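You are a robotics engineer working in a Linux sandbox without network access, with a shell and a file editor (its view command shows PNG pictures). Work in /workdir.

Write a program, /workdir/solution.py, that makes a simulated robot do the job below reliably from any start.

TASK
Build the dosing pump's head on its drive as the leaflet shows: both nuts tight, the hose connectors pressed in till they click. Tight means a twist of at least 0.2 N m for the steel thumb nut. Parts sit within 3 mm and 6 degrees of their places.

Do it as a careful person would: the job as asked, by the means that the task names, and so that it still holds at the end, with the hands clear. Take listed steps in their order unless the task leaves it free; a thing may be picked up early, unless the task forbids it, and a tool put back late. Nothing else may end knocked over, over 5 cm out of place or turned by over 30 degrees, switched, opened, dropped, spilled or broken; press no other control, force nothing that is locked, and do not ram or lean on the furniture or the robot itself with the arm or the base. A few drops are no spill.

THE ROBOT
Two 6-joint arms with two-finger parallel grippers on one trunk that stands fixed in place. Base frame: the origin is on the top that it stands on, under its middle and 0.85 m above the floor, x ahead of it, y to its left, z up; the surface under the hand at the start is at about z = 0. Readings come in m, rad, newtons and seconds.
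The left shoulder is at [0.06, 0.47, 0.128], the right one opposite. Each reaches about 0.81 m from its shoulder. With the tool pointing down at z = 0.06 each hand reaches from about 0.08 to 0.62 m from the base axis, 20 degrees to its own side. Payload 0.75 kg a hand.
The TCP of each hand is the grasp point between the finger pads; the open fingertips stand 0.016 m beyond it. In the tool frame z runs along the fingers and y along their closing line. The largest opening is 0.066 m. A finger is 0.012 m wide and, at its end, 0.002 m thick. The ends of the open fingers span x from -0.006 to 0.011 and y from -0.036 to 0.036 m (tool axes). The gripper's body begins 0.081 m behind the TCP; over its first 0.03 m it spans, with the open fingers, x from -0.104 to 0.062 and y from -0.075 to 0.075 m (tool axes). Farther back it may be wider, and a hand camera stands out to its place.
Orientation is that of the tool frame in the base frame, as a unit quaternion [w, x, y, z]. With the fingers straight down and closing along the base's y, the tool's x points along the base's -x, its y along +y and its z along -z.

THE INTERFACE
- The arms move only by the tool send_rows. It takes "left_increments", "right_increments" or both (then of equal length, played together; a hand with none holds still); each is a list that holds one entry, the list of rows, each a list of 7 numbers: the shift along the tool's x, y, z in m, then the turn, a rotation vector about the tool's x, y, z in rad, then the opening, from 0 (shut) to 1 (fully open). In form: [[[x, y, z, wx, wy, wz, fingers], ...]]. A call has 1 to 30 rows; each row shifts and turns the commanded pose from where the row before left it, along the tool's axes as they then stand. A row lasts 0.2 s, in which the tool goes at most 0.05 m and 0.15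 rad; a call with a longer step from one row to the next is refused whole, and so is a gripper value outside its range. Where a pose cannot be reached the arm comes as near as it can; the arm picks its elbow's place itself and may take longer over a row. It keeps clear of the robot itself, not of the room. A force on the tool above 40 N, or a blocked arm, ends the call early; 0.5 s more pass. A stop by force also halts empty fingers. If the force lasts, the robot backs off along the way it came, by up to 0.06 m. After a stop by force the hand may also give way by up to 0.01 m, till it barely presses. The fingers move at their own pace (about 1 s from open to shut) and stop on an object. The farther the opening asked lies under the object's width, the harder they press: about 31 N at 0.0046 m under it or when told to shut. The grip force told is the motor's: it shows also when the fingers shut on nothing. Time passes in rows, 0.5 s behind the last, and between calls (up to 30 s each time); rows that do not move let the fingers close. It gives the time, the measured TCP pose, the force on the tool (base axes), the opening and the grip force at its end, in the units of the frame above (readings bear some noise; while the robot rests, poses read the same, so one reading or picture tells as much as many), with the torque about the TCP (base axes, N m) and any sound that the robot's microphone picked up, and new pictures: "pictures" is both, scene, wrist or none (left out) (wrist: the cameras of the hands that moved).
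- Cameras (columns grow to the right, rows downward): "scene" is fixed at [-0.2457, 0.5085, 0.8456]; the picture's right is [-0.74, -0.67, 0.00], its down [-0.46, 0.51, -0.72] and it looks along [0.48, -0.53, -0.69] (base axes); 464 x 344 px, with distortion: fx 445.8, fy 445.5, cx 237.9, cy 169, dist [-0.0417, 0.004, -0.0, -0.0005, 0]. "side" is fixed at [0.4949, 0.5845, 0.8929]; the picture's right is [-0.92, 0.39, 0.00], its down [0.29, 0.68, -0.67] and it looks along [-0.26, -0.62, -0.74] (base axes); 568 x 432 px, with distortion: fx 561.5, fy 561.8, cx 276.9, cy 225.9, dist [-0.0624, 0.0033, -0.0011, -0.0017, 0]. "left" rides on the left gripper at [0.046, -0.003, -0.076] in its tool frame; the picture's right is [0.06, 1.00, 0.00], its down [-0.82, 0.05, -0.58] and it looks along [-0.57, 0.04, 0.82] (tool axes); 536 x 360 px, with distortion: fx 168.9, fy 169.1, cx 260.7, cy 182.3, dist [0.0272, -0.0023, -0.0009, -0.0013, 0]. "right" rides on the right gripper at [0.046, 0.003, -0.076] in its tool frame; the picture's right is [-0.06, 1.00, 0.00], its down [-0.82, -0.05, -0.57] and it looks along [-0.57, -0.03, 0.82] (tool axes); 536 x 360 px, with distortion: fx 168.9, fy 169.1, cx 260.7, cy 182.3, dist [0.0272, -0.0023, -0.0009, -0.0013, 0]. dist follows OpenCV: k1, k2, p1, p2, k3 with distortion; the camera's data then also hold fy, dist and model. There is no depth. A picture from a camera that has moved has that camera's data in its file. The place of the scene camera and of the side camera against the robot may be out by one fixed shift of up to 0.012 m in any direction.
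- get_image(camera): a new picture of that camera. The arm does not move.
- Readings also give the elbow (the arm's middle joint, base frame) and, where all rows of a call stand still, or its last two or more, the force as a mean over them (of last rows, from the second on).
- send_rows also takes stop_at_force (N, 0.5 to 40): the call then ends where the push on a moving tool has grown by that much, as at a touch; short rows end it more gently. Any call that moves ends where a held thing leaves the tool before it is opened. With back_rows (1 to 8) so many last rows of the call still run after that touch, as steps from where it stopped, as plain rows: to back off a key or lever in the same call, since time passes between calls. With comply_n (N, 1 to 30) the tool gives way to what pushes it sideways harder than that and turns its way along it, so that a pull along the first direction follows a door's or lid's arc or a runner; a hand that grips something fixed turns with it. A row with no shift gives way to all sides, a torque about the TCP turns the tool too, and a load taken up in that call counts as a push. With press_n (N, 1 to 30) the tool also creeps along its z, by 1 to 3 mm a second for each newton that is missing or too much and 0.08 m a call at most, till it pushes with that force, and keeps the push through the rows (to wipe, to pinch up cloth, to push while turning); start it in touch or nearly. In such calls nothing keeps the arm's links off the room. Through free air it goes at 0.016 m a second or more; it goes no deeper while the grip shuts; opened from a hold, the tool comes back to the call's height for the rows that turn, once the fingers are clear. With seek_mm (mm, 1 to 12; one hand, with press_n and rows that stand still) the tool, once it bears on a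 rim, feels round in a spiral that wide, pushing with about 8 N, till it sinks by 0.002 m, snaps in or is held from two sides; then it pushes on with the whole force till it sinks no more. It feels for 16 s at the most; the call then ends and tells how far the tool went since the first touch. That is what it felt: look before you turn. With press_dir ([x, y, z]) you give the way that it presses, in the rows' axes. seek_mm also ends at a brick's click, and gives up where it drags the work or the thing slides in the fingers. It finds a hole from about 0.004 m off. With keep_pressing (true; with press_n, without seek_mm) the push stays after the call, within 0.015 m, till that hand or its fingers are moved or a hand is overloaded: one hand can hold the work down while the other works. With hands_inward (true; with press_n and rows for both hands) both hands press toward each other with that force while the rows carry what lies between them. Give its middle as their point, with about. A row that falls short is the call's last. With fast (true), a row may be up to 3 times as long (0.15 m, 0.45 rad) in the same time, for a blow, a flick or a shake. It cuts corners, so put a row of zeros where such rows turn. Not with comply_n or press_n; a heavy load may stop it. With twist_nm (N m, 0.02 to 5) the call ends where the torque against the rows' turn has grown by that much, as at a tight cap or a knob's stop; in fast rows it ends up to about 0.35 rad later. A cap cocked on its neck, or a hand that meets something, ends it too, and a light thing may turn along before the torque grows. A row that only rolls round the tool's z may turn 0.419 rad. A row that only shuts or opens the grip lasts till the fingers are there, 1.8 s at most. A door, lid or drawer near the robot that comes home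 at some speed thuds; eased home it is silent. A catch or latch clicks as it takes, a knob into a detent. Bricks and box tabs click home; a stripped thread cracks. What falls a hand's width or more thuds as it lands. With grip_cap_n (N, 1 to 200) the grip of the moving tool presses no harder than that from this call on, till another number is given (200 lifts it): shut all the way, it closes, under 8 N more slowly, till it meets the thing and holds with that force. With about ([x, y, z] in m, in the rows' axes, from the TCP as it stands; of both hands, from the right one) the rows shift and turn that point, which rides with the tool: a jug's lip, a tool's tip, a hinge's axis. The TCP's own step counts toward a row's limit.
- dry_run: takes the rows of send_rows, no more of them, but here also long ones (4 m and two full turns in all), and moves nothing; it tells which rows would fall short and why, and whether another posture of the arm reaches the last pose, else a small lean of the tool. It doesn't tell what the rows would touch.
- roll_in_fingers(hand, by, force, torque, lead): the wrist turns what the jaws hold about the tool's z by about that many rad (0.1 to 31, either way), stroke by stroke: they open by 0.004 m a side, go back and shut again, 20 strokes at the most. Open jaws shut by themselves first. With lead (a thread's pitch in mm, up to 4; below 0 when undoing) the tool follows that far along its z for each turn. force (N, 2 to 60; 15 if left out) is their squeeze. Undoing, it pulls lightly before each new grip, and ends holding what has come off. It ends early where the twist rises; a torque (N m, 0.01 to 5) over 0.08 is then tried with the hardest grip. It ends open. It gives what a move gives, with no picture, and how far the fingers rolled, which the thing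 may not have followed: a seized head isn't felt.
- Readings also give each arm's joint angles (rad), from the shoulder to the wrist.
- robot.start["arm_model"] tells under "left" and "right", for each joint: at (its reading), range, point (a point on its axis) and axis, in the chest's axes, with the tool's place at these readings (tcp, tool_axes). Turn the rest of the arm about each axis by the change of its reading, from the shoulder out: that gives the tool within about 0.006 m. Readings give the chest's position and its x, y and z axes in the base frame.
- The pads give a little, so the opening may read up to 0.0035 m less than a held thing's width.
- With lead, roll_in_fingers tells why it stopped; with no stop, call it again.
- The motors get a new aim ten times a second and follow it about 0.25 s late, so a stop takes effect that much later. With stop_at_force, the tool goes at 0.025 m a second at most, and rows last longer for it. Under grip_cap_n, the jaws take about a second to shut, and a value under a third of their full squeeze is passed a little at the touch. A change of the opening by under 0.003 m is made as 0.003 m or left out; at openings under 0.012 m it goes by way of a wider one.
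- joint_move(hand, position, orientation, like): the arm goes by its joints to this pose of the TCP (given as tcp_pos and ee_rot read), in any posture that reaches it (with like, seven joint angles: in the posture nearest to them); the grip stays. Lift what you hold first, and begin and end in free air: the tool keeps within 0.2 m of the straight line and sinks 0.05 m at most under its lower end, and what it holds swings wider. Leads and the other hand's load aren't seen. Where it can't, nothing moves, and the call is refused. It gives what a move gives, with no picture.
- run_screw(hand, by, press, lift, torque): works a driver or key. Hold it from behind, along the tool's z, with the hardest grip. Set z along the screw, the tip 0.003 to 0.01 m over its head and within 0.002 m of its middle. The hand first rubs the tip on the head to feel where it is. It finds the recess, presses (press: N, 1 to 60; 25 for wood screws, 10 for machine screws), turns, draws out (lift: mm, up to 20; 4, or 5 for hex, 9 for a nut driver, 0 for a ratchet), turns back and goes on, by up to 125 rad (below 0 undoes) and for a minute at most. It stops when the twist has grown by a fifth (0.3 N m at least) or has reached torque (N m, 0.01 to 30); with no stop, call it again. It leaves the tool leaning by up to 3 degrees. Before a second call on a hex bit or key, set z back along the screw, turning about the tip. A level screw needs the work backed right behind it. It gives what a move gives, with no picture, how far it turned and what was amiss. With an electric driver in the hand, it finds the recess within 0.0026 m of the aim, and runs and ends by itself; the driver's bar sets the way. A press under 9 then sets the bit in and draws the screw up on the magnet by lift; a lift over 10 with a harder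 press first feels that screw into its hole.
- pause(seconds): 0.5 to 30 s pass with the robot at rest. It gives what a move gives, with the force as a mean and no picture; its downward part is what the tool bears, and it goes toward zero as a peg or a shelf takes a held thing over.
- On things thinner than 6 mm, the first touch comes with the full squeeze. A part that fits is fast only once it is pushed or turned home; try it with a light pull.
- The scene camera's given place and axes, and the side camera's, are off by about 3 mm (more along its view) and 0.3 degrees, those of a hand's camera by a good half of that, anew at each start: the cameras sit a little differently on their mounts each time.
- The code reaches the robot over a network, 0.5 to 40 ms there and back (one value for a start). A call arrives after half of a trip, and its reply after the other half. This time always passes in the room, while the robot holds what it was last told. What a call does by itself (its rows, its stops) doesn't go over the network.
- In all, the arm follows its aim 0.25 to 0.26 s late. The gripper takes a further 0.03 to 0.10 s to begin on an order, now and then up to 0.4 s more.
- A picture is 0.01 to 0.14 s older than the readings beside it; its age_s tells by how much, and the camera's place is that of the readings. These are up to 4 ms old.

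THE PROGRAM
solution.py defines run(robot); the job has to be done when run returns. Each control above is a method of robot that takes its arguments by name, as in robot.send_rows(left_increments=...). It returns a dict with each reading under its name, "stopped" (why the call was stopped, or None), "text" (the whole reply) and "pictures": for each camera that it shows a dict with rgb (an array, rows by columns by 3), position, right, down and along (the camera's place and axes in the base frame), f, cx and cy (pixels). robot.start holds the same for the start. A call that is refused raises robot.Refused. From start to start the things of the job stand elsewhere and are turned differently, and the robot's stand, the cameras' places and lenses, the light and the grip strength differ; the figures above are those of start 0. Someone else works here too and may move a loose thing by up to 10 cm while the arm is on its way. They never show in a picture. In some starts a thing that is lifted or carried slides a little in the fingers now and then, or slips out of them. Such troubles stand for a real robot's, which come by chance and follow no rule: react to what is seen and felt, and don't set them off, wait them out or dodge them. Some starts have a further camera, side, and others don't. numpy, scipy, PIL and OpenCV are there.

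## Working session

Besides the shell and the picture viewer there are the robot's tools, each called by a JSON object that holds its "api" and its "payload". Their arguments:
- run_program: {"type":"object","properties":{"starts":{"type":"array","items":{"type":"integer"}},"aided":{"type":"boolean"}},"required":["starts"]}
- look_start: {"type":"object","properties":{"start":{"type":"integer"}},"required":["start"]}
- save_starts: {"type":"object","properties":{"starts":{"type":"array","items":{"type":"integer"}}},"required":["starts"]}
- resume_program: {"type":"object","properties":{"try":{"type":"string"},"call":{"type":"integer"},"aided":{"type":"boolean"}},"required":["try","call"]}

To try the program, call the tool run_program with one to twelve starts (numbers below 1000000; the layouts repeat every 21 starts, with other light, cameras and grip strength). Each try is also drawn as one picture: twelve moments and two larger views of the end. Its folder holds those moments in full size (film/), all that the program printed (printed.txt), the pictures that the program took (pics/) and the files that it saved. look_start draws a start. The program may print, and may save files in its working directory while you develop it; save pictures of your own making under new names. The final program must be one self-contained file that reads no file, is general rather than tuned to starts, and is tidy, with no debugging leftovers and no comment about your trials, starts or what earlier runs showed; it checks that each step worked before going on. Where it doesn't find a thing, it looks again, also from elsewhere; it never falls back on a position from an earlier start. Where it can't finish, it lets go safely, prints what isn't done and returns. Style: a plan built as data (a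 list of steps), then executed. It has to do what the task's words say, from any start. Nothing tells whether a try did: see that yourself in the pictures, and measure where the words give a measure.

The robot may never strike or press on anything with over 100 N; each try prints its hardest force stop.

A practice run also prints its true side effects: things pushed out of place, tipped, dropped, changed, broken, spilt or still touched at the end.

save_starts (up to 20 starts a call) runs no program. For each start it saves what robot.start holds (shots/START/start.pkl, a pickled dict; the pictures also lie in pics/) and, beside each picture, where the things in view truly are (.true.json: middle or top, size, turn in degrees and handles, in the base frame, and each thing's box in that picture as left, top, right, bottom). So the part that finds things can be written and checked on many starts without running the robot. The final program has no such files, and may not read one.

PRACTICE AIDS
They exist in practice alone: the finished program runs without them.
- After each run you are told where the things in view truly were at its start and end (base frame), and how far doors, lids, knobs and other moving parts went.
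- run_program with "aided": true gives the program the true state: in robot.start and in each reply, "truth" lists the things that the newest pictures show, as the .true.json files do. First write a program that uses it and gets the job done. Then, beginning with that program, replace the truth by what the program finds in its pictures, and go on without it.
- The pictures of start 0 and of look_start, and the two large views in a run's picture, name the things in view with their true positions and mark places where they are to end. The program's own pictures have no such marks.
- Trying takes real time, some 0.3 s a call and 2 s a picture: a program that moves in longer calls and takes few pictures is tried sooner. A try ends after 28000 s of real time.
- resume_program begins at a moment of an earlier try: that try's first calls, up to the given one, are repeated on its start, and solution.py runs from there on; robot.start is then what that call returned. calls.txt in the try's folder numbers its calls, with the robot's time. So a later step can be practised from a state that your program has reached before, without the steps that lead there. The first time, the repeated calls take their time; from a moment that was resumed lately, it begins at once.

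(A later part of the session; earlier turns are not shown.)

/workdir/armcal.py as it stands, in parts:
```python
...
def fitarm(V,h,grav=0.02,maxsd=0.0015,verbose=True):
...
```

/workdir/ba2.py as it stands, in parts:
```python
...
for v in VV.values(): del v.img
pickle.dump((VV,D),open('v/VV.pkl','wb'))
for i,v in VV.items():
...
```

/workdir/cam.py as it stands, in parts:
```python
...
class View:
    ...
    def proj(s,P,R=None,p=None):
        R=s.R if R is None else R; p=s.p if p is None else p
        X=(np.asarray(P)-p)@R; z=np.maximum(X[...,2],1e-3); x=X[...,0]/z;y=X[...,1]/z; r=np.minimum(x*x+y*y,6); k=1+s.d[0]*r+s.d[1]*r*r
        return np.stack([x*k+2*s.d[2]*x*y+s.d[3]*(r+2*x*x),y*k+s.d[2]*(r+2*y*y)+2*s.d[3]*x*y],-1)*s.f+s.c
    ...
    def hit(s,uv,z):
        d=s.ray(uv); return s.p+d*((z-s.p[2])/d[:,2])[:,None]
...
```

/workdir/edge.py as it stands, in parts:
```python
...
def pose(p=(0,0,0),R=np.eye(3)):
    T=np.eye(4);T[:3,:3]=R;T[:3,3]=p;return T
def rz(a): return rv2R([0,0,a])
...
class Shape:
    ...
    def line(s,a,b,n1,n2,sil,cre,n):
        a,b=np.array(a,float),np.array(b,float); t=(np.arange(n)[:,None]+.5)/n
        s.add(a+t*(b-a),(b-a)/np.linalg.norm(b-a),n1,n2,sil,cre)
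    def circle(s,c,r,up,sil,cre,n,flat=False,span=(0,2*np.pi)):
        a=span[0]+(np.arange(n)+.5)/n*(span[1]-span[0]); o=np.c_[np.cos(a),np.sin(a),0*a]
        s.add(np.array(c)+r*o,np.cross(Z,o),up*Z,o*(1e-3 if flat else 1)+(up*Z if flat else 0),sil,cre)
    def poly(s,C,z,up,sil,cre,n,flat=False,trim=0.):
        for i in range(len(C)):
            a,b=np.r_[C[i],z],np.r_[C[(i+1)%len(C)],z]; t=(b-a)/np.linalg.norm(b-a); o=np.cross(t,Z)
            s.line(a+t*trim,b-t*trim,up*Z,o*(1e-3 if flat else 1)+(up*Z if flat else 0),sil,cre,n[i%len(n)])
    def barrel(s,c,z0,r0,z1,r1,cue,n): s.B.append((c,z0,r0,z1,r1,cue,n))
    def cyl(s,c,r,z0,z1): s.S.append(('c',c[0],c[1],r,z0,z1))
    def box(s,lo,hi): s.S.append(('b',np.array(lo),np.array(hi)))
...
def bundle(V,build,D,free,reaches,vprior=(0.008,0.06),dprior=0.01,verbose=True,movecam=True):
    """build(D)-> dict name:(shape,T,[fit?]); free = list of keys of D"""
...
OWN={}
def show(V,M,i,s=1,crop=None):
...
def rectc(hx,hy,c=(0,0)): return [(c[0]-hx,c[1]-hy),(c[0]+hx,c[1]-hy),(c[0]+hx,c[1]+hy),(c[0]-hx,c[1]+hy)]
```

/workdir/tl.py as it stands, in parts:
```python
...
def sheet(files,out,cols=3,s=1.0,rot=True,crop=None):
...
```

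```bash
cd /workdir
cat > rect.py <<'EOF'
from edge import *
def load():
    VV,D=pickle.load(open('v/VV.pkl','rb'))
    for v in VV.values(): v.img=v.rgb.astype(np.float32)
    return VV,D
def rectify(v,o,ex,ey,ra,rb,px=0.25,grid=10,gamma=.7):
    a,b=np.meshgrid(np.arange(*ra,px)/1000,np.arange(rb[1],rb[0],-px)/1000)
    uv=v.proj(np.array(o)+a[...,None]*np.array(ex)+b[...,None]*np.array(ey)).astype(np.float32)
    im=cv2.remap(v.rgb[:,:,::-1].copy(),uv[...,0],uv[...,1],cv2.INTER_CUBIC); im=(255*(im/255.)**gamma).astype(np.uint8); g=im.copy()
    for t in range(-200,200,grid):
        x=int((t-ra[0])/px); cv2.line(g,(x,0),(x,3000),(0,255,255),1); y=int((rb[1]-t)/px); cv2.line(g,(0,y),(3000,y),(0,255,255),1)
    im=cv2.addWeighted(im,.75,g,.25,0)
    for t in range(-200,200,grid*2):
        cv2.putText(im,str(t),(int((t-ra[0])/px)+2,12),0,0.4,(0,0,255),1); cv2.putText(im,str(t),(2,int((rb[1]-t)/px)-2),0,0.4,(0,0,255),1)
    return im
EOF
python3 -c "
from rect import *
VV,D=load()
X,Y=np.eye(3)[:2]
ims=[rectify(VV[k],(0.355,0.113,z),X,Y,(-70,70),(-70,70)) for k,z in[(('006',63),.047),(('006',66),.047),(('006',69),.047)]]
ims+=[rectify(VV[k],(0.355,0.113+y,0.008),X,Z,(-70,70),(-30,90)) for k,y in[(('006',67),.062),(('005',52),-.062)]]
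ims+=[rectify(VV['005',61],(0.328,-0.087,0.008),-Y,Z,(-70,70),(20,140))]
sheet(ims,'v/a.png',3,1,rot=False)
"
```

```text
(no output)
```

View /workdir/v/a.png

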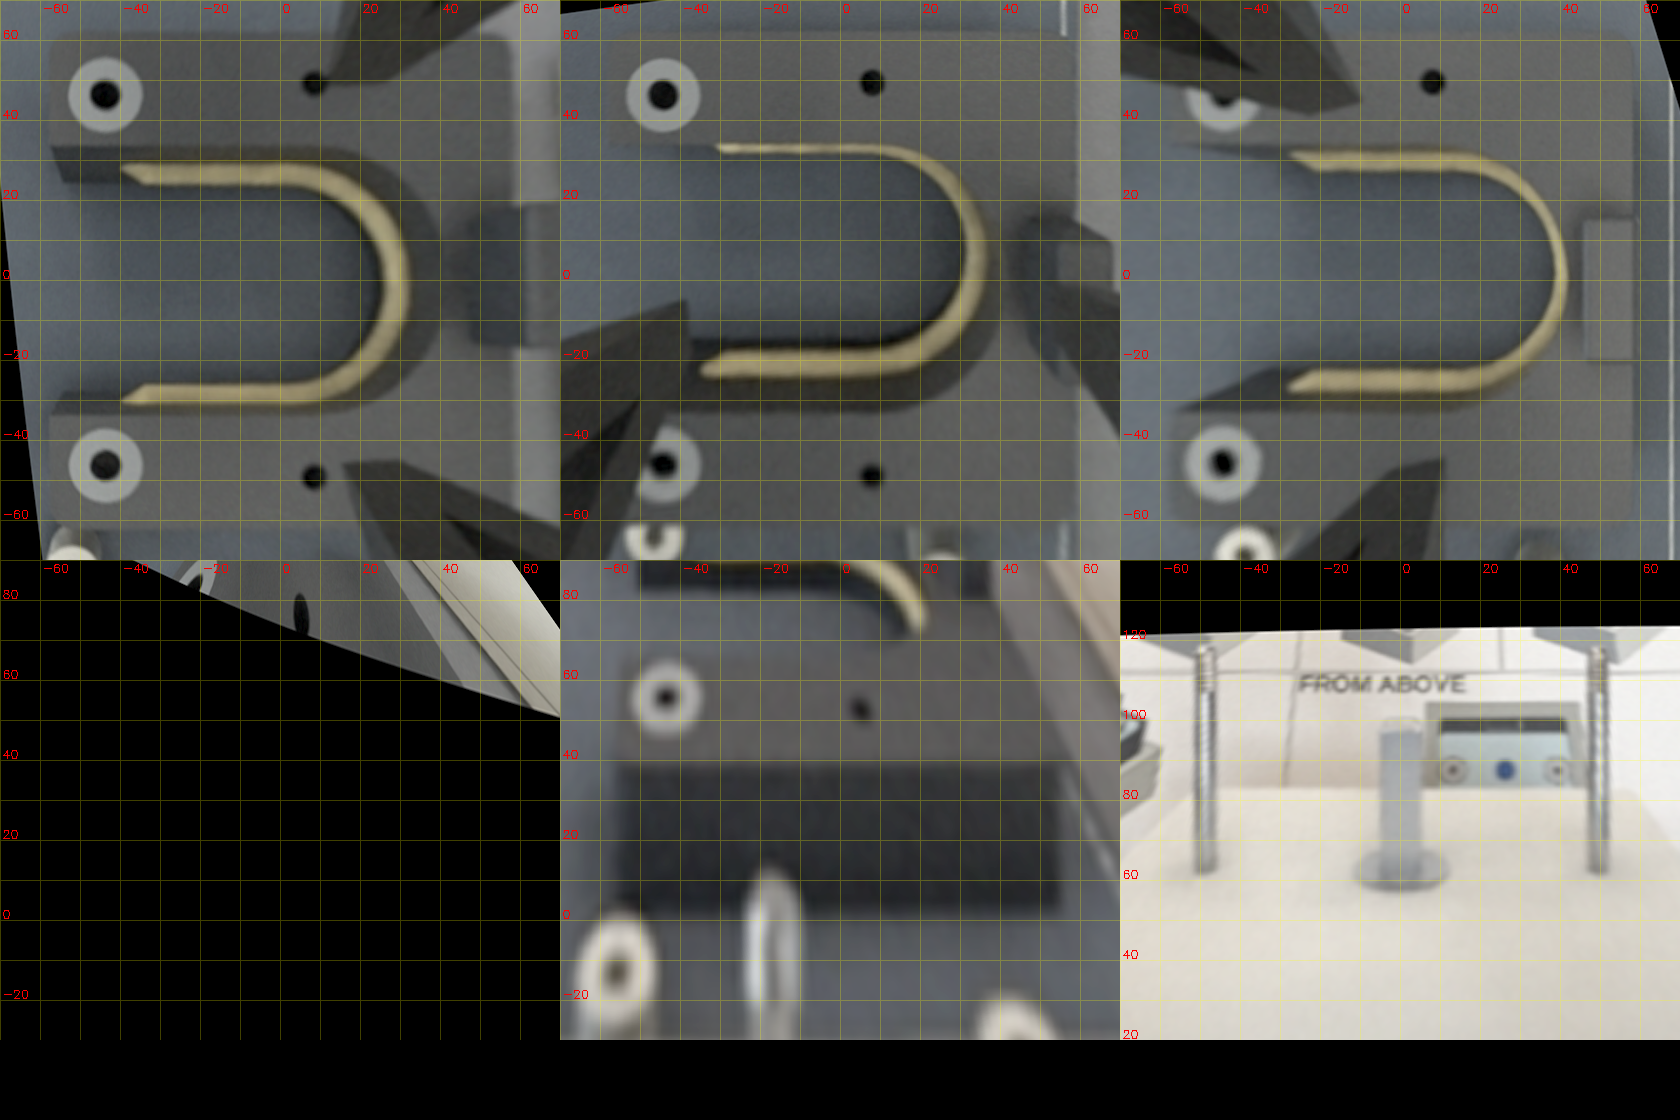

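```bash
cd /workdir; cat > ba3.py <<'EOF'
from armcal import *
from rect import *
import edge
VV,D0=load()
G={'drive':dict(top=.0695,hx=.0693,hy=.0744,dh=.07),'board':dict(lx=.12,ly=.305,bx=-.015,by=0),
'stud':dict(sx=.005,sy=.049,sr=.0027),'shaft':dict(shx=.005,shy=0,shw=.005,colr=.011,colz=.071),
'disc':dict(discx=.3905,discy=-.3395,discyaw=np.radians(145),discR=.028,disch=.009,discp=.02,discr=.0033,discs=.0055),
'rotor':dict(rotx=.369,roty=-.229,rotyaw=np.radians(-45),rotR=.028,roth=.007,rotp=.02,rotr=.0025,rots=.0054),
'nut':dict(nutx=.2815,nuty=-.2735,nutR=.0125,nuth=.016,nutr=.003),'nut2':dict(nut2x=.199,nut2y=.012,nutR=.0125,nuth=.016,nutr=.003),
'cass':dict(cx=.363,cy=.113,cyaw=0,ch=.039,chy=.049,chr=.0031,cpx=-.052,cpy=.046,cpR=.0092,cpr=.0037,cu=.033,cw=.062,cb=.05,cf=-.066,tz=.02,tR=.034,tabx=.038,taby=.017,tabz=.059),
'block':dict(blx=.228,bly=-.335,blhx=.011,blhy=.034,blz=.02,blp=.02,blr=.0037),
'conn':dict(conx=.265,cony=-.463,conyaw=np.radians(175),conR=.007,conp=.0033,conz1=-.008,conz2=.005,conb=.0025),
'conn2':dict(con2x=.274,con2y=-.198,con2yaw=np.radians(-74),conR=.007,conp=.0033,conz1=-.008,conz2=.005,conb=.0025)}
for k,(x,y) in enumerate([(.301,.029),(.385,.016),(.487,-.305),(.488,-.27)]): G['r%d'%k]={'r%dx'%k:x,'r%dy'%k:y,'rR':.008,'rh':.017,'rr':.0032}
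D={}
for k,g in G.items():
    D.update(g)
    for f in g: edge.OWN.setdefault(f,[]).append(k)
QU=[np.array(a) for a in[(1,0),(0,1),(-1,0),(0,-1)]]
def build(D):
    S={}; T=pose((0.323,-0.087,0))
    s=Shape(); s.poly(rectc(D['hx'],D['hy']),D['top'],1,'bright',None,[24],trim=0.008); s.box((-.069,-.074,.008),(.069,.074,.0685)); S['drive']=(s,T)
    s=Shape(); s.poly(rectc(D['lx'],D['ly'],(D['bx'],D['by'])),0.008,1,None,'line',[40,100],flat=True,trim=.006); S['board']=(s,T)
    s=Shape()
    for sg in(1,-1): s.barrel(np.array([D['sx'],sg*D['sy']]),.073,D['sr'],.11,D['sr'],'dark',12)
    S['stud']=(s,T)
    s=Shape(); c=np.array([D['shx'],D['shy']]); w=D['shw']; C=rectc(w,w,c); ns=[(0,-1,0),(1,0,0),(0,1,0),(-1,0,0)]
    for i in range(4): s.line((*C[i],.078),(*C[i],.103),np.array(ns[i-1]),np.array(ns[i]),'any',None,8)
    s.circle((*c,D['colz']),D['colr'],1,None,'any',24,flat=True); s.box((*(c-w),.07),(*(c+w),.107)); S['shaft']=(s,T)
    for k,p,col in(('disc','disc','red'),('rotor','rot','blue')):
        s=Shape(); R,h=D[p+'R'],D[p+'h']; s.circle((0,0,h),R,1,col,'bright',50); s.circle((0,0,0),R,-1,col,None,50); s.cyl((0,0),R,0,h)
        s.poly(rectc(D[p+'s'],D[p+'s']),h,1,None,'not'+col,[4],flat=True,trim=.0012)
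        for u in QU:
            if k=='disc': s.circle((*(u*D['discp']),h),D['discr'],1,None,'notred',10,flat=True)
            else: s.barrel(u*D['rotp'],h+.004,D['rotr'],.028,D['rotr'],'any',8); s.cyl(u*D['rotp'],D['rotr'],h,.033)
        S[k]=(s,pose((D[p+'x'],D[p+'y'],.008),rz(D[p+'yaw'])))
    for k in('nut','nut2'):
        s=Shape(); s.circle((0,0,D['nuth']),D['nutr'],1,None,'dark',12,flat=True); s.circle((0,0,D['nuth']),D['nutR'],1,'any','bright',37); s.cyl((0,0),.0125,0,.0155); S[k]=(s,pose((D[k+'x'],D[k+'y'],.008)))
    for k in range(4):
        s=Shape(); s.circle((0,0,D['rh']),D['rr'],1,None,'dark',12,flat=True); s.circle((0,0,D['rh']),D['rR'],1,'bright',None,24); s.circle((0,0,0),D['rR'],-1,'bright',None,24); s.barrel(np.zeros(2),.002,D['rR'],.015,D['rR'],'bright',5); s.cyl((0,0),D['rR'],0,D['rh'])
        S['r%d'%k]=(s,pose((D['r%dx'%k],D['r%dy'%k],.008*(k<2))))
    s=Shape(); h=D['ch']; u=D['cu']
    for sg in(1,-1):
        s.circle((0,sg*D['chy'],h),D['chr'],1,None,'dark',12,flat=True); s.circle((D['cpx'],sg*D['cpy'],h),D['cpR'],1,None,'bright',24,flat=True); s.circle((D['cpx'],sg*D['cpy'],h),D['cpr'],1,None,'dark',12,flat=True)
        s.line((-.06,sg*u,h),(0,sg*u,h),Z,np.array([0,-sg,0]),'any','bright',15); s.line((-.06,sg*D['cw'],h),(.044,sg*D['cw'],h),Z,np.array([0,sg,0]),'any','bright',20)
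        s.line((D['cf'],sg*.036,h),(D['cf'],sg*.057,h),Z,np.array([-1,0,0]),'any','bright',6); s.line((D['cb'],sg*.02,h),(D['cb'],sg*.056,h),Z,np.array([1,0,0]),'any','bright',8)
        s.box((-.066,min(sg*.033,sg*.062),0),(.05,max(sg*.033,sg*.062),.039))
    s.box((.033,-.04,0),(.05,.04,.039)); s.box((D['tabx'],-D['taby'],.039),(D['cb'],D['taby'],D['tabz']))
    s.poly([(D['tabx'],-D['taby']),(D['cb'],-D['taby']),(D['cb'],D['taby']),(D['tabx'],D['taby'])],D['tabz'],1,'any','bright',[3,8],trim=.002)
    S['cass']=(s,pose((D['cx'],D['cy'],.008),rz(D['cyaw'])))
    s=Shape(); s.poly(rectc(D['blhx'],D['blhy']),D['blz'],1,'bright',None,[5,16],trim=.004); s.box((-.01,-.03,.008),(.01,.03,.019))
    for sg in(1,-1): s.circle((0,sg*D['blp'],D['blz']),D['blr'],1,None,'dark',12,flat=True)
    S['block']=(s,pose((D['blx'],D['bly'],0)))
    return S
VV={i:v for i,v in VV.items()}
v=VV['006',49]; print('block holes',v.hit([(535-130-(1143-944)/1.75,359-150-(822-736)/1.75),(535-130-(1240-944)/1.75,359-150-(820-736)/1.75)],.02))
h=v.hit([(535-130-(1143-944)/1.75,359-150-(822-736)/1.75),(535-130-(1240-944)/1.75,359-150-(820-736)/1.75)],.02); D['blx'],D['bly']=h.mean(0)[:2]; D['blp']=abs(h[0,1]-h[1,1])/2; D['blhy']=D['blp']+.012
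free=[f for f in D if not f.startswith('con') and f not in('dh','tz','tR','lx','ly')]
for k in range(2):
    M=bundle(VV,build,D,free,[3,2] if k==0 else [2,1.5],vprior=(.0005,.002))
    for run in('005','006'):
        for h in('left','right'): fitarm({i:v for i,v in VV.items() if i[0]==run},h,verbose=k==1)
sheet([show(VV,M,('006',i),3,(170,150,370,330)) for i in [25,31,34,56,49,65]],'v/a.png',3,1,rot=False)
for v in VV.values(): del v.img
pickle.dump((VV,D),open('v/VV.pkl','wb'))
EOF
time python3 ba3.py | tail -7
```

```text
top 69.23(0.06), hx 69.24(0.04), hy 74.33(0.04), bx -14.75(0.04), by 0.05(0.06), sx 5.22(0.04), sy 48.94(0.03), sr 2.72(0.02), shx 5.44(0.05), shy -0.06(0.05), shw 4.83(0.03), colr 11.98(0.04), colz 70.75(0.08), discx 390.45(0.05), discy -339.39(0.06), discyaw 145.01(0.10), discR 27.91(0.02), disch 8.75(0.05), discp 20.46(0.04), discr 3.24(0.02), discs 5.32(0.03), rotx 369.41(0.04), roty -229.24(0.05), rotyaw -45.36(0.10), rotR 27.94(0.03), roth 8.64(0.06), rotp 20.39(0.04), rotr 2.77(0.03), rots 5.28(0.04), nutx 281.38(0.05), nuty -273.39(0.06), nutR 12.71(0.02), nuth 16.11(0.05), nutr 2.87(0.03), nut2x 199.15(0.05), nut2y 12.17(0.07), cx 363.15(0.06), cy 113.25(0.05), cyaw -0.02(0.02), ch 39.14(0.05), chy 49.03(0.05), chr 2.90(0.03), cpx -51.93(0.06), cpy 46.06(0.03), cpR 9.16(0.02), cpr 3.51(0.04), cu 33.44(0.04), cw 62.17(0.05), cb 49.90(0.08), cf -66.03(0.10), tabx 37.93(0.12), taby 15.83(0.14), tabz 58.13(0.10), blx 233.24(0.07), bly -344.42(0.09), blhx 12.25(0.08), blhy 34.20(0.11), blz 20.17(0.10), blp 22.01(0.07), blr 3.73(0.05), r0x 301.08(0.05), r0y 29.21(0.06), rR 7.94(0.03), rh 16.92(0.06), rr 2.96(0.03), r1x 385.28(0.07), r1y 16.10(0.07), r2x 487.09(0.08), r2y -305.45(0.07), r3x 487.39(0.08), r3y -269.70(0.07)
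{'drive': (3139, 0.1), 'board': (6063, 0.12), 'stud': (1906, 0.17), 'shaft': (1464, 0.2), 'disc': (4285, 0.16), 'rotor': (4862, 0.22), 'nut': (1375, 0.15), 'r0': (1104, 0.15), 'cass': (6770, 0.16), 'block': (884, 0.14), 'nut2': (1442, 0.12), 'r1': (778, 0.13), 'r3': (1412, 0.19), 'r2': (1220, 0.19)}
top 69.16(0.06), hx 69.22(0.04), hy 74.32(0.04), bx -14.73(0.04), by 0.08(0.06), sx 5.28(0.04), sy 48.99(0.03), sr 2.72(0.02), shx 5.53(0.05), shy -0.07(0.05), shw 4.83(0.03), colr 12.04(0.04), colz 70.48(0.08), discx 390.52(0.05), discy -339.41(0.06), discyaw 145.01(0.09), discR 27.92(0.02), disch 8.66(0.05), discp 20.47(0.03), discr 3.25(0.02), discs 5.32(0.03), rotx 369.48(0.04), roty -229.26(0.05), rotyaw -45.44(0.09), rotR 27.96(0.03), roth 8.57(0.06), rotp 20.49(0.03), rotr 2.87(0.02), rots 5.28(0.04), nutx 281.41(0.05), nuty -273.38(0.06), nutR 12.71(0.02), nuth 16.03(0.05), nutr 2.86(0.03), nut2x 199.16(0.05), nut2y 12.21(0.06), cx 363.17(0.06), cy 113.34(0.05), cyaw -0.01(0.02), ch 39.01(0.05), chy 49.05(0.05), chr 2.90(0.03), cpx -51.93(0.05), cpy 46.07(0.03), cpR 9.16(0.02), cpr 3.50(0.04), cu 33.45(0.04), cw 62.23(0.05), cb 49.91(0.08), cf -66.05(0.10), tabx 37.93(0.12), taby 15.82(0.14), tabz 58.00(0.10), blx 233.28(0.07), bly -344.43(0.09), blhx 12.27(0.08), blhy 34.22(0.11), blz 20.09(0.11), blp 22.00(0.07), blr 3.71(0.05), r0x 301.12(0.05), r0y 29.24(0.06), rR 7.96(0.02), rh 16.76(0.06), rr 2.98(0.03), r1x 385.31(0.07), r1y 16.17(0.07), r2x 487.16(0.08), r2y -305.46(0.07), r3x 487.45(0.08), r3y -269.69(0.07)
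left 15 x [ -0.2  -2.    2.    4.9   0.8  47.7  -0.7  -0.4   1.3  -3.4   2.6   1.4   8.9 -17.2  18.3] med abs err [0.09 0.2  0.21 0.15 0.36 0.32]
right 31 x [ 17.5  -0.    6.2 -29.6  -9.  -11.6  -0.2   0.9  -2.3  -3.9  -0.2  -0.    0.5 -21.7 -10.8] med abs err [0.22 0.16 0.13 0.49 0.59 0.53]
left 11 x [  0.   -2.8   3.4   2.9  -3.4  46.3  -1.    0.2  -1.   -2.6   4.9   3.    1.6  -3.4 -14.7] med abs err [0.21 0.15 0.15 0.45 0.37 0.73]
right 29 x [ 15.2   5.8   3.8 -29.5  -8.3 -11.5   0.5   0.6  -2.4  -3.3  -2.5  -2.9  -1.7 -32.7 -14.9] med abs err [0.38 0.37 0.2  0.67 0.55 0.69]
real	0m28.548s
user	0m40.122s
sys	0m0.244s
```

View /workdir/v/a.png

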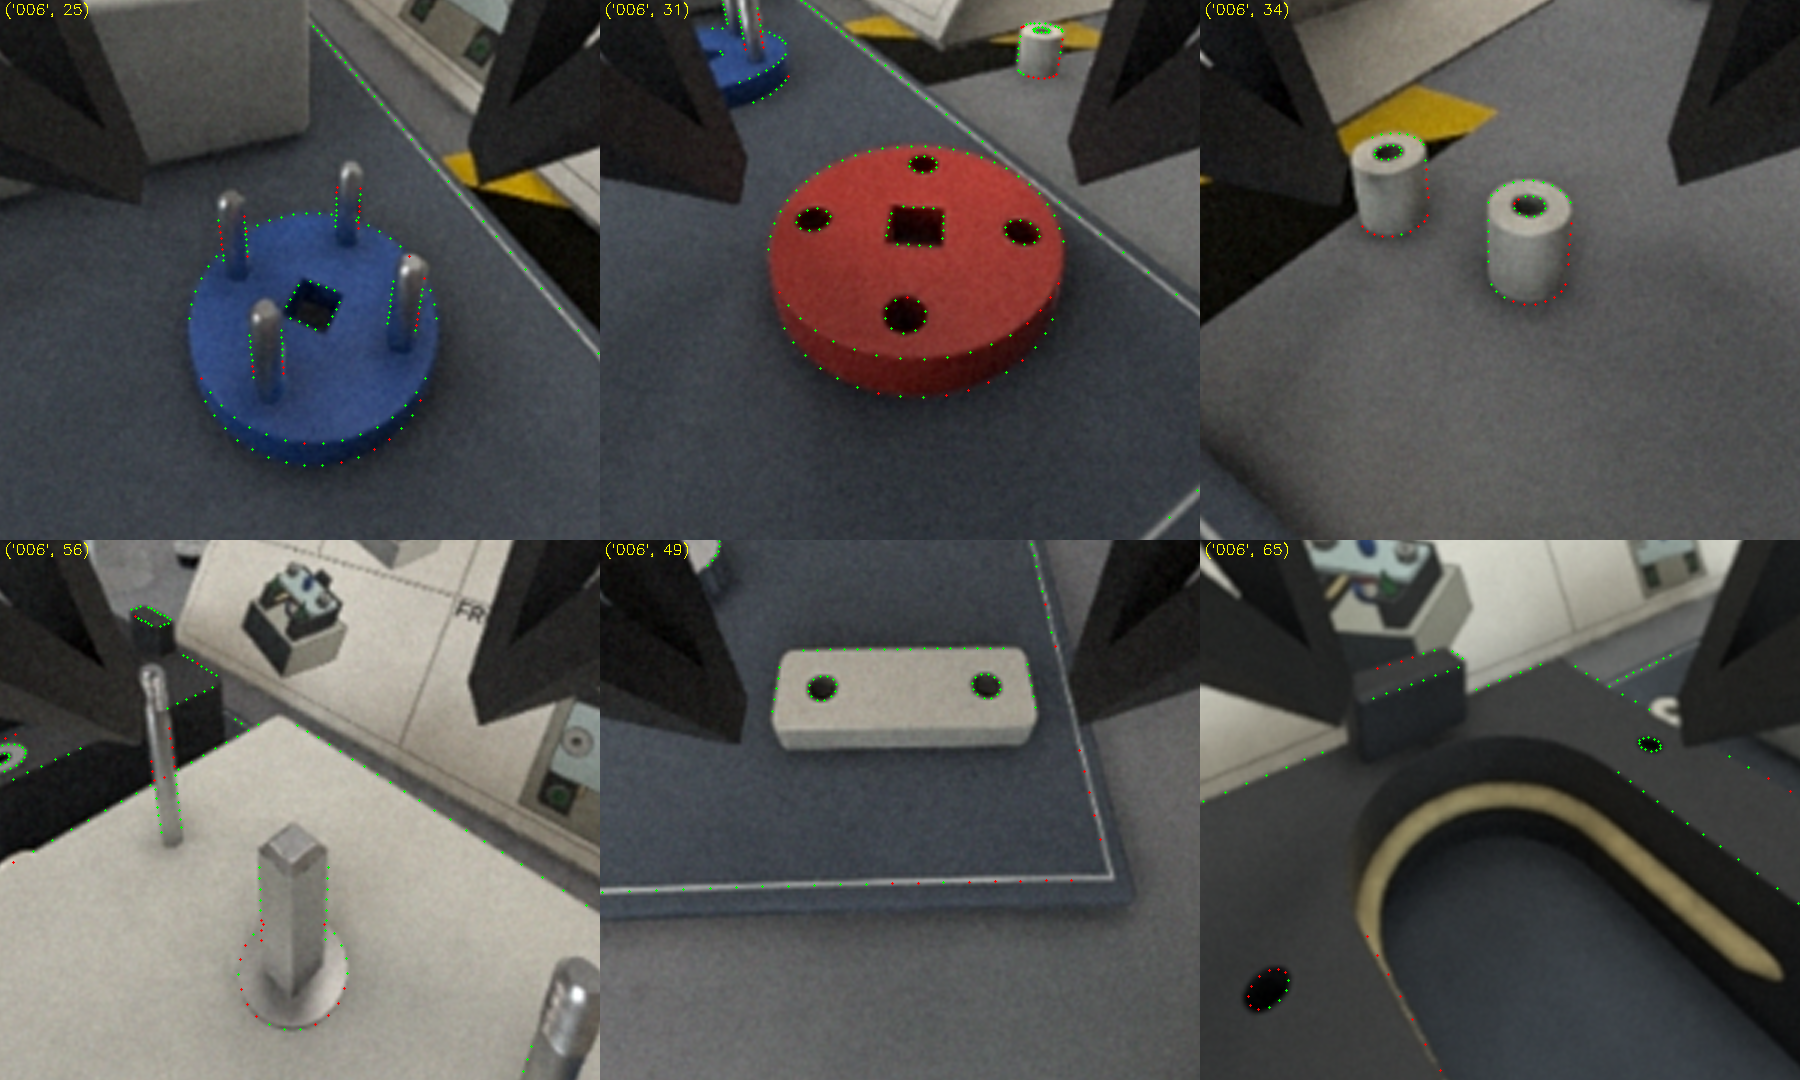

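```bash
cd /workdir
python3 -c "
from rect import *
VV,D=load()
X,Y=np.eye(3)[:2]
ims=[]
for k,c,yaw in[(('006',46),(.265,-.463,.007),175),(('006',42),(.274,-.198,.015),-74),(('006',43),(.274,-.198,.015),-74),(('006',23),(.274,-.198,.015),-74)]:
    R=rz(np.radians(yaw)); ims.append(rectify(VV[k],c,R[:,0],R[:,1],(-24,24),(-24,24),px=.11,grid=2))
R=rz(np.radians(17))
for k in(72,73,74,75): ims.append(rectify(VV['006',k],(.101,.196,.004),R[:,0],R[:,1],(-70,70),(-70,70),px=.32,grid=10))
sheet(ims,'v/a.png',4,1,rot=False)
ims=[rectify(VV[k],(0,0,z),X,Y,(-100,750),(-750,550),px=2,grid=50) for k,z in[(('005',69),0),(('005',72),0),(('005',48),0)]]
sheet(ims,'v/b.png',3,1,rot=False)
"
```

```text
(no output)
```

View /workdir/v/a.png

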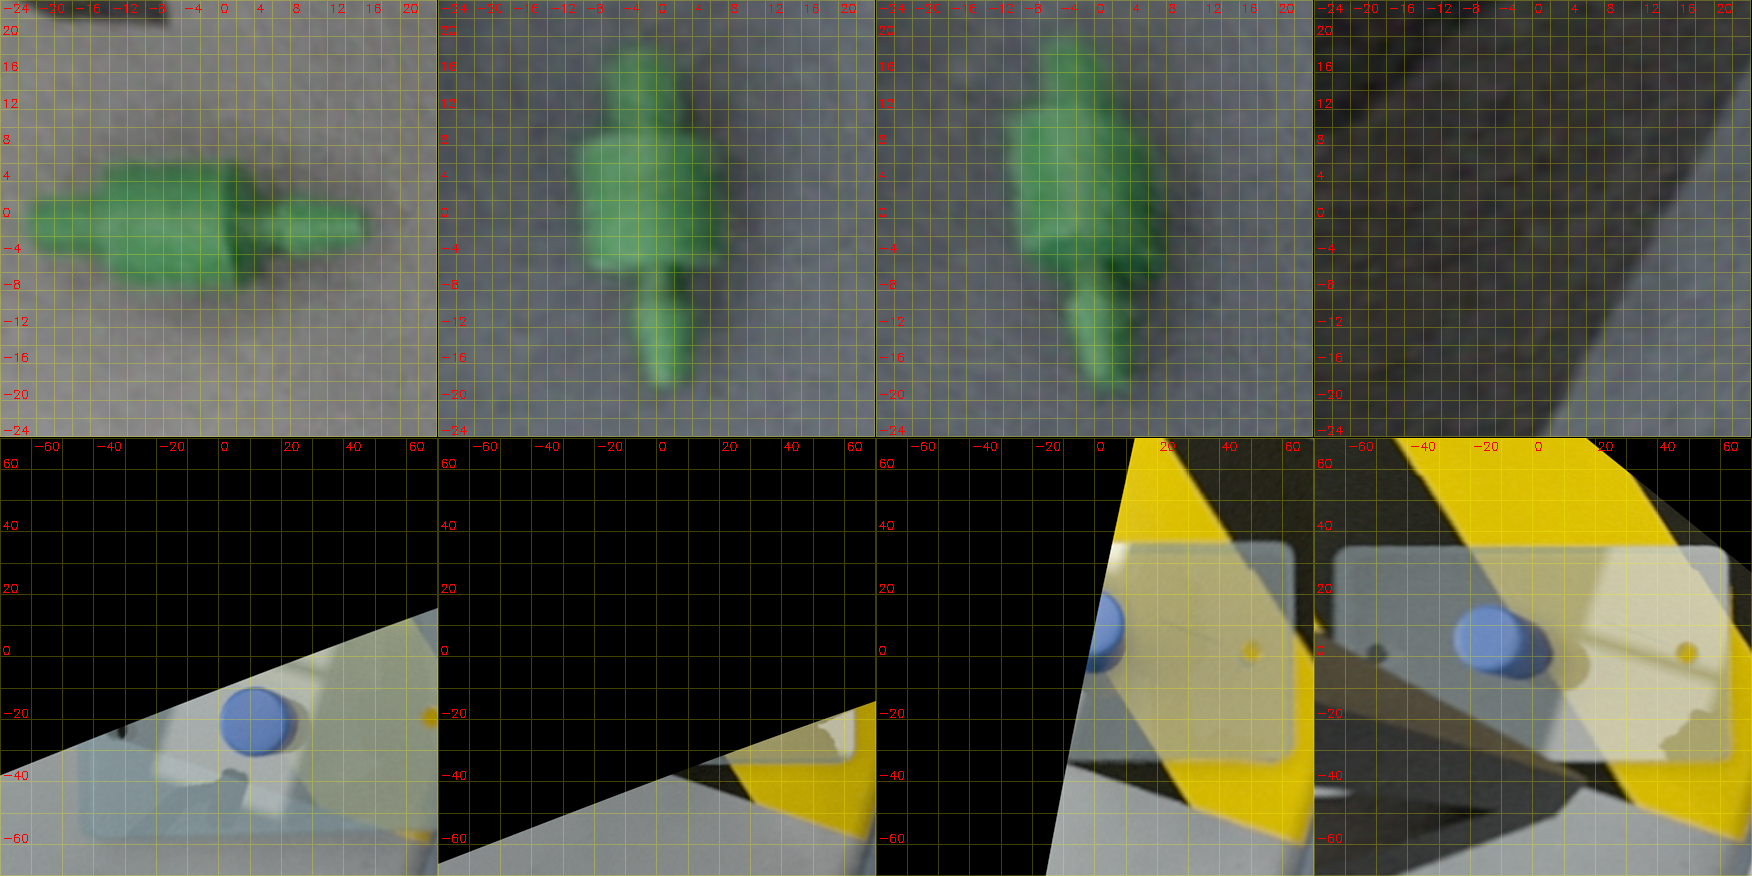

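```bash
cd /workdir; ls; ls src; wc -l *.py src/*.py
```

```text
an1.py
armcal.py
ba1.py
ba2.py
ba3.py
cam.py
edge.py
kin.py
pics
rect.py
runs
shots
solution.py
src
start0
tl.py
v
e1.py
e2.py
lib0.py
   11 an1.py
   25 armcal.py
   22 ba1.py
   20 ba2.py
   65 ba3.py
   33 cam.py
  143 edge.py
   34 kin.py
   15 rect.py
   93 solution.py
   14 tl.py
   16 src/e1.py
   38 src/e2.py
   55 src/lib0.py
  584 total
```

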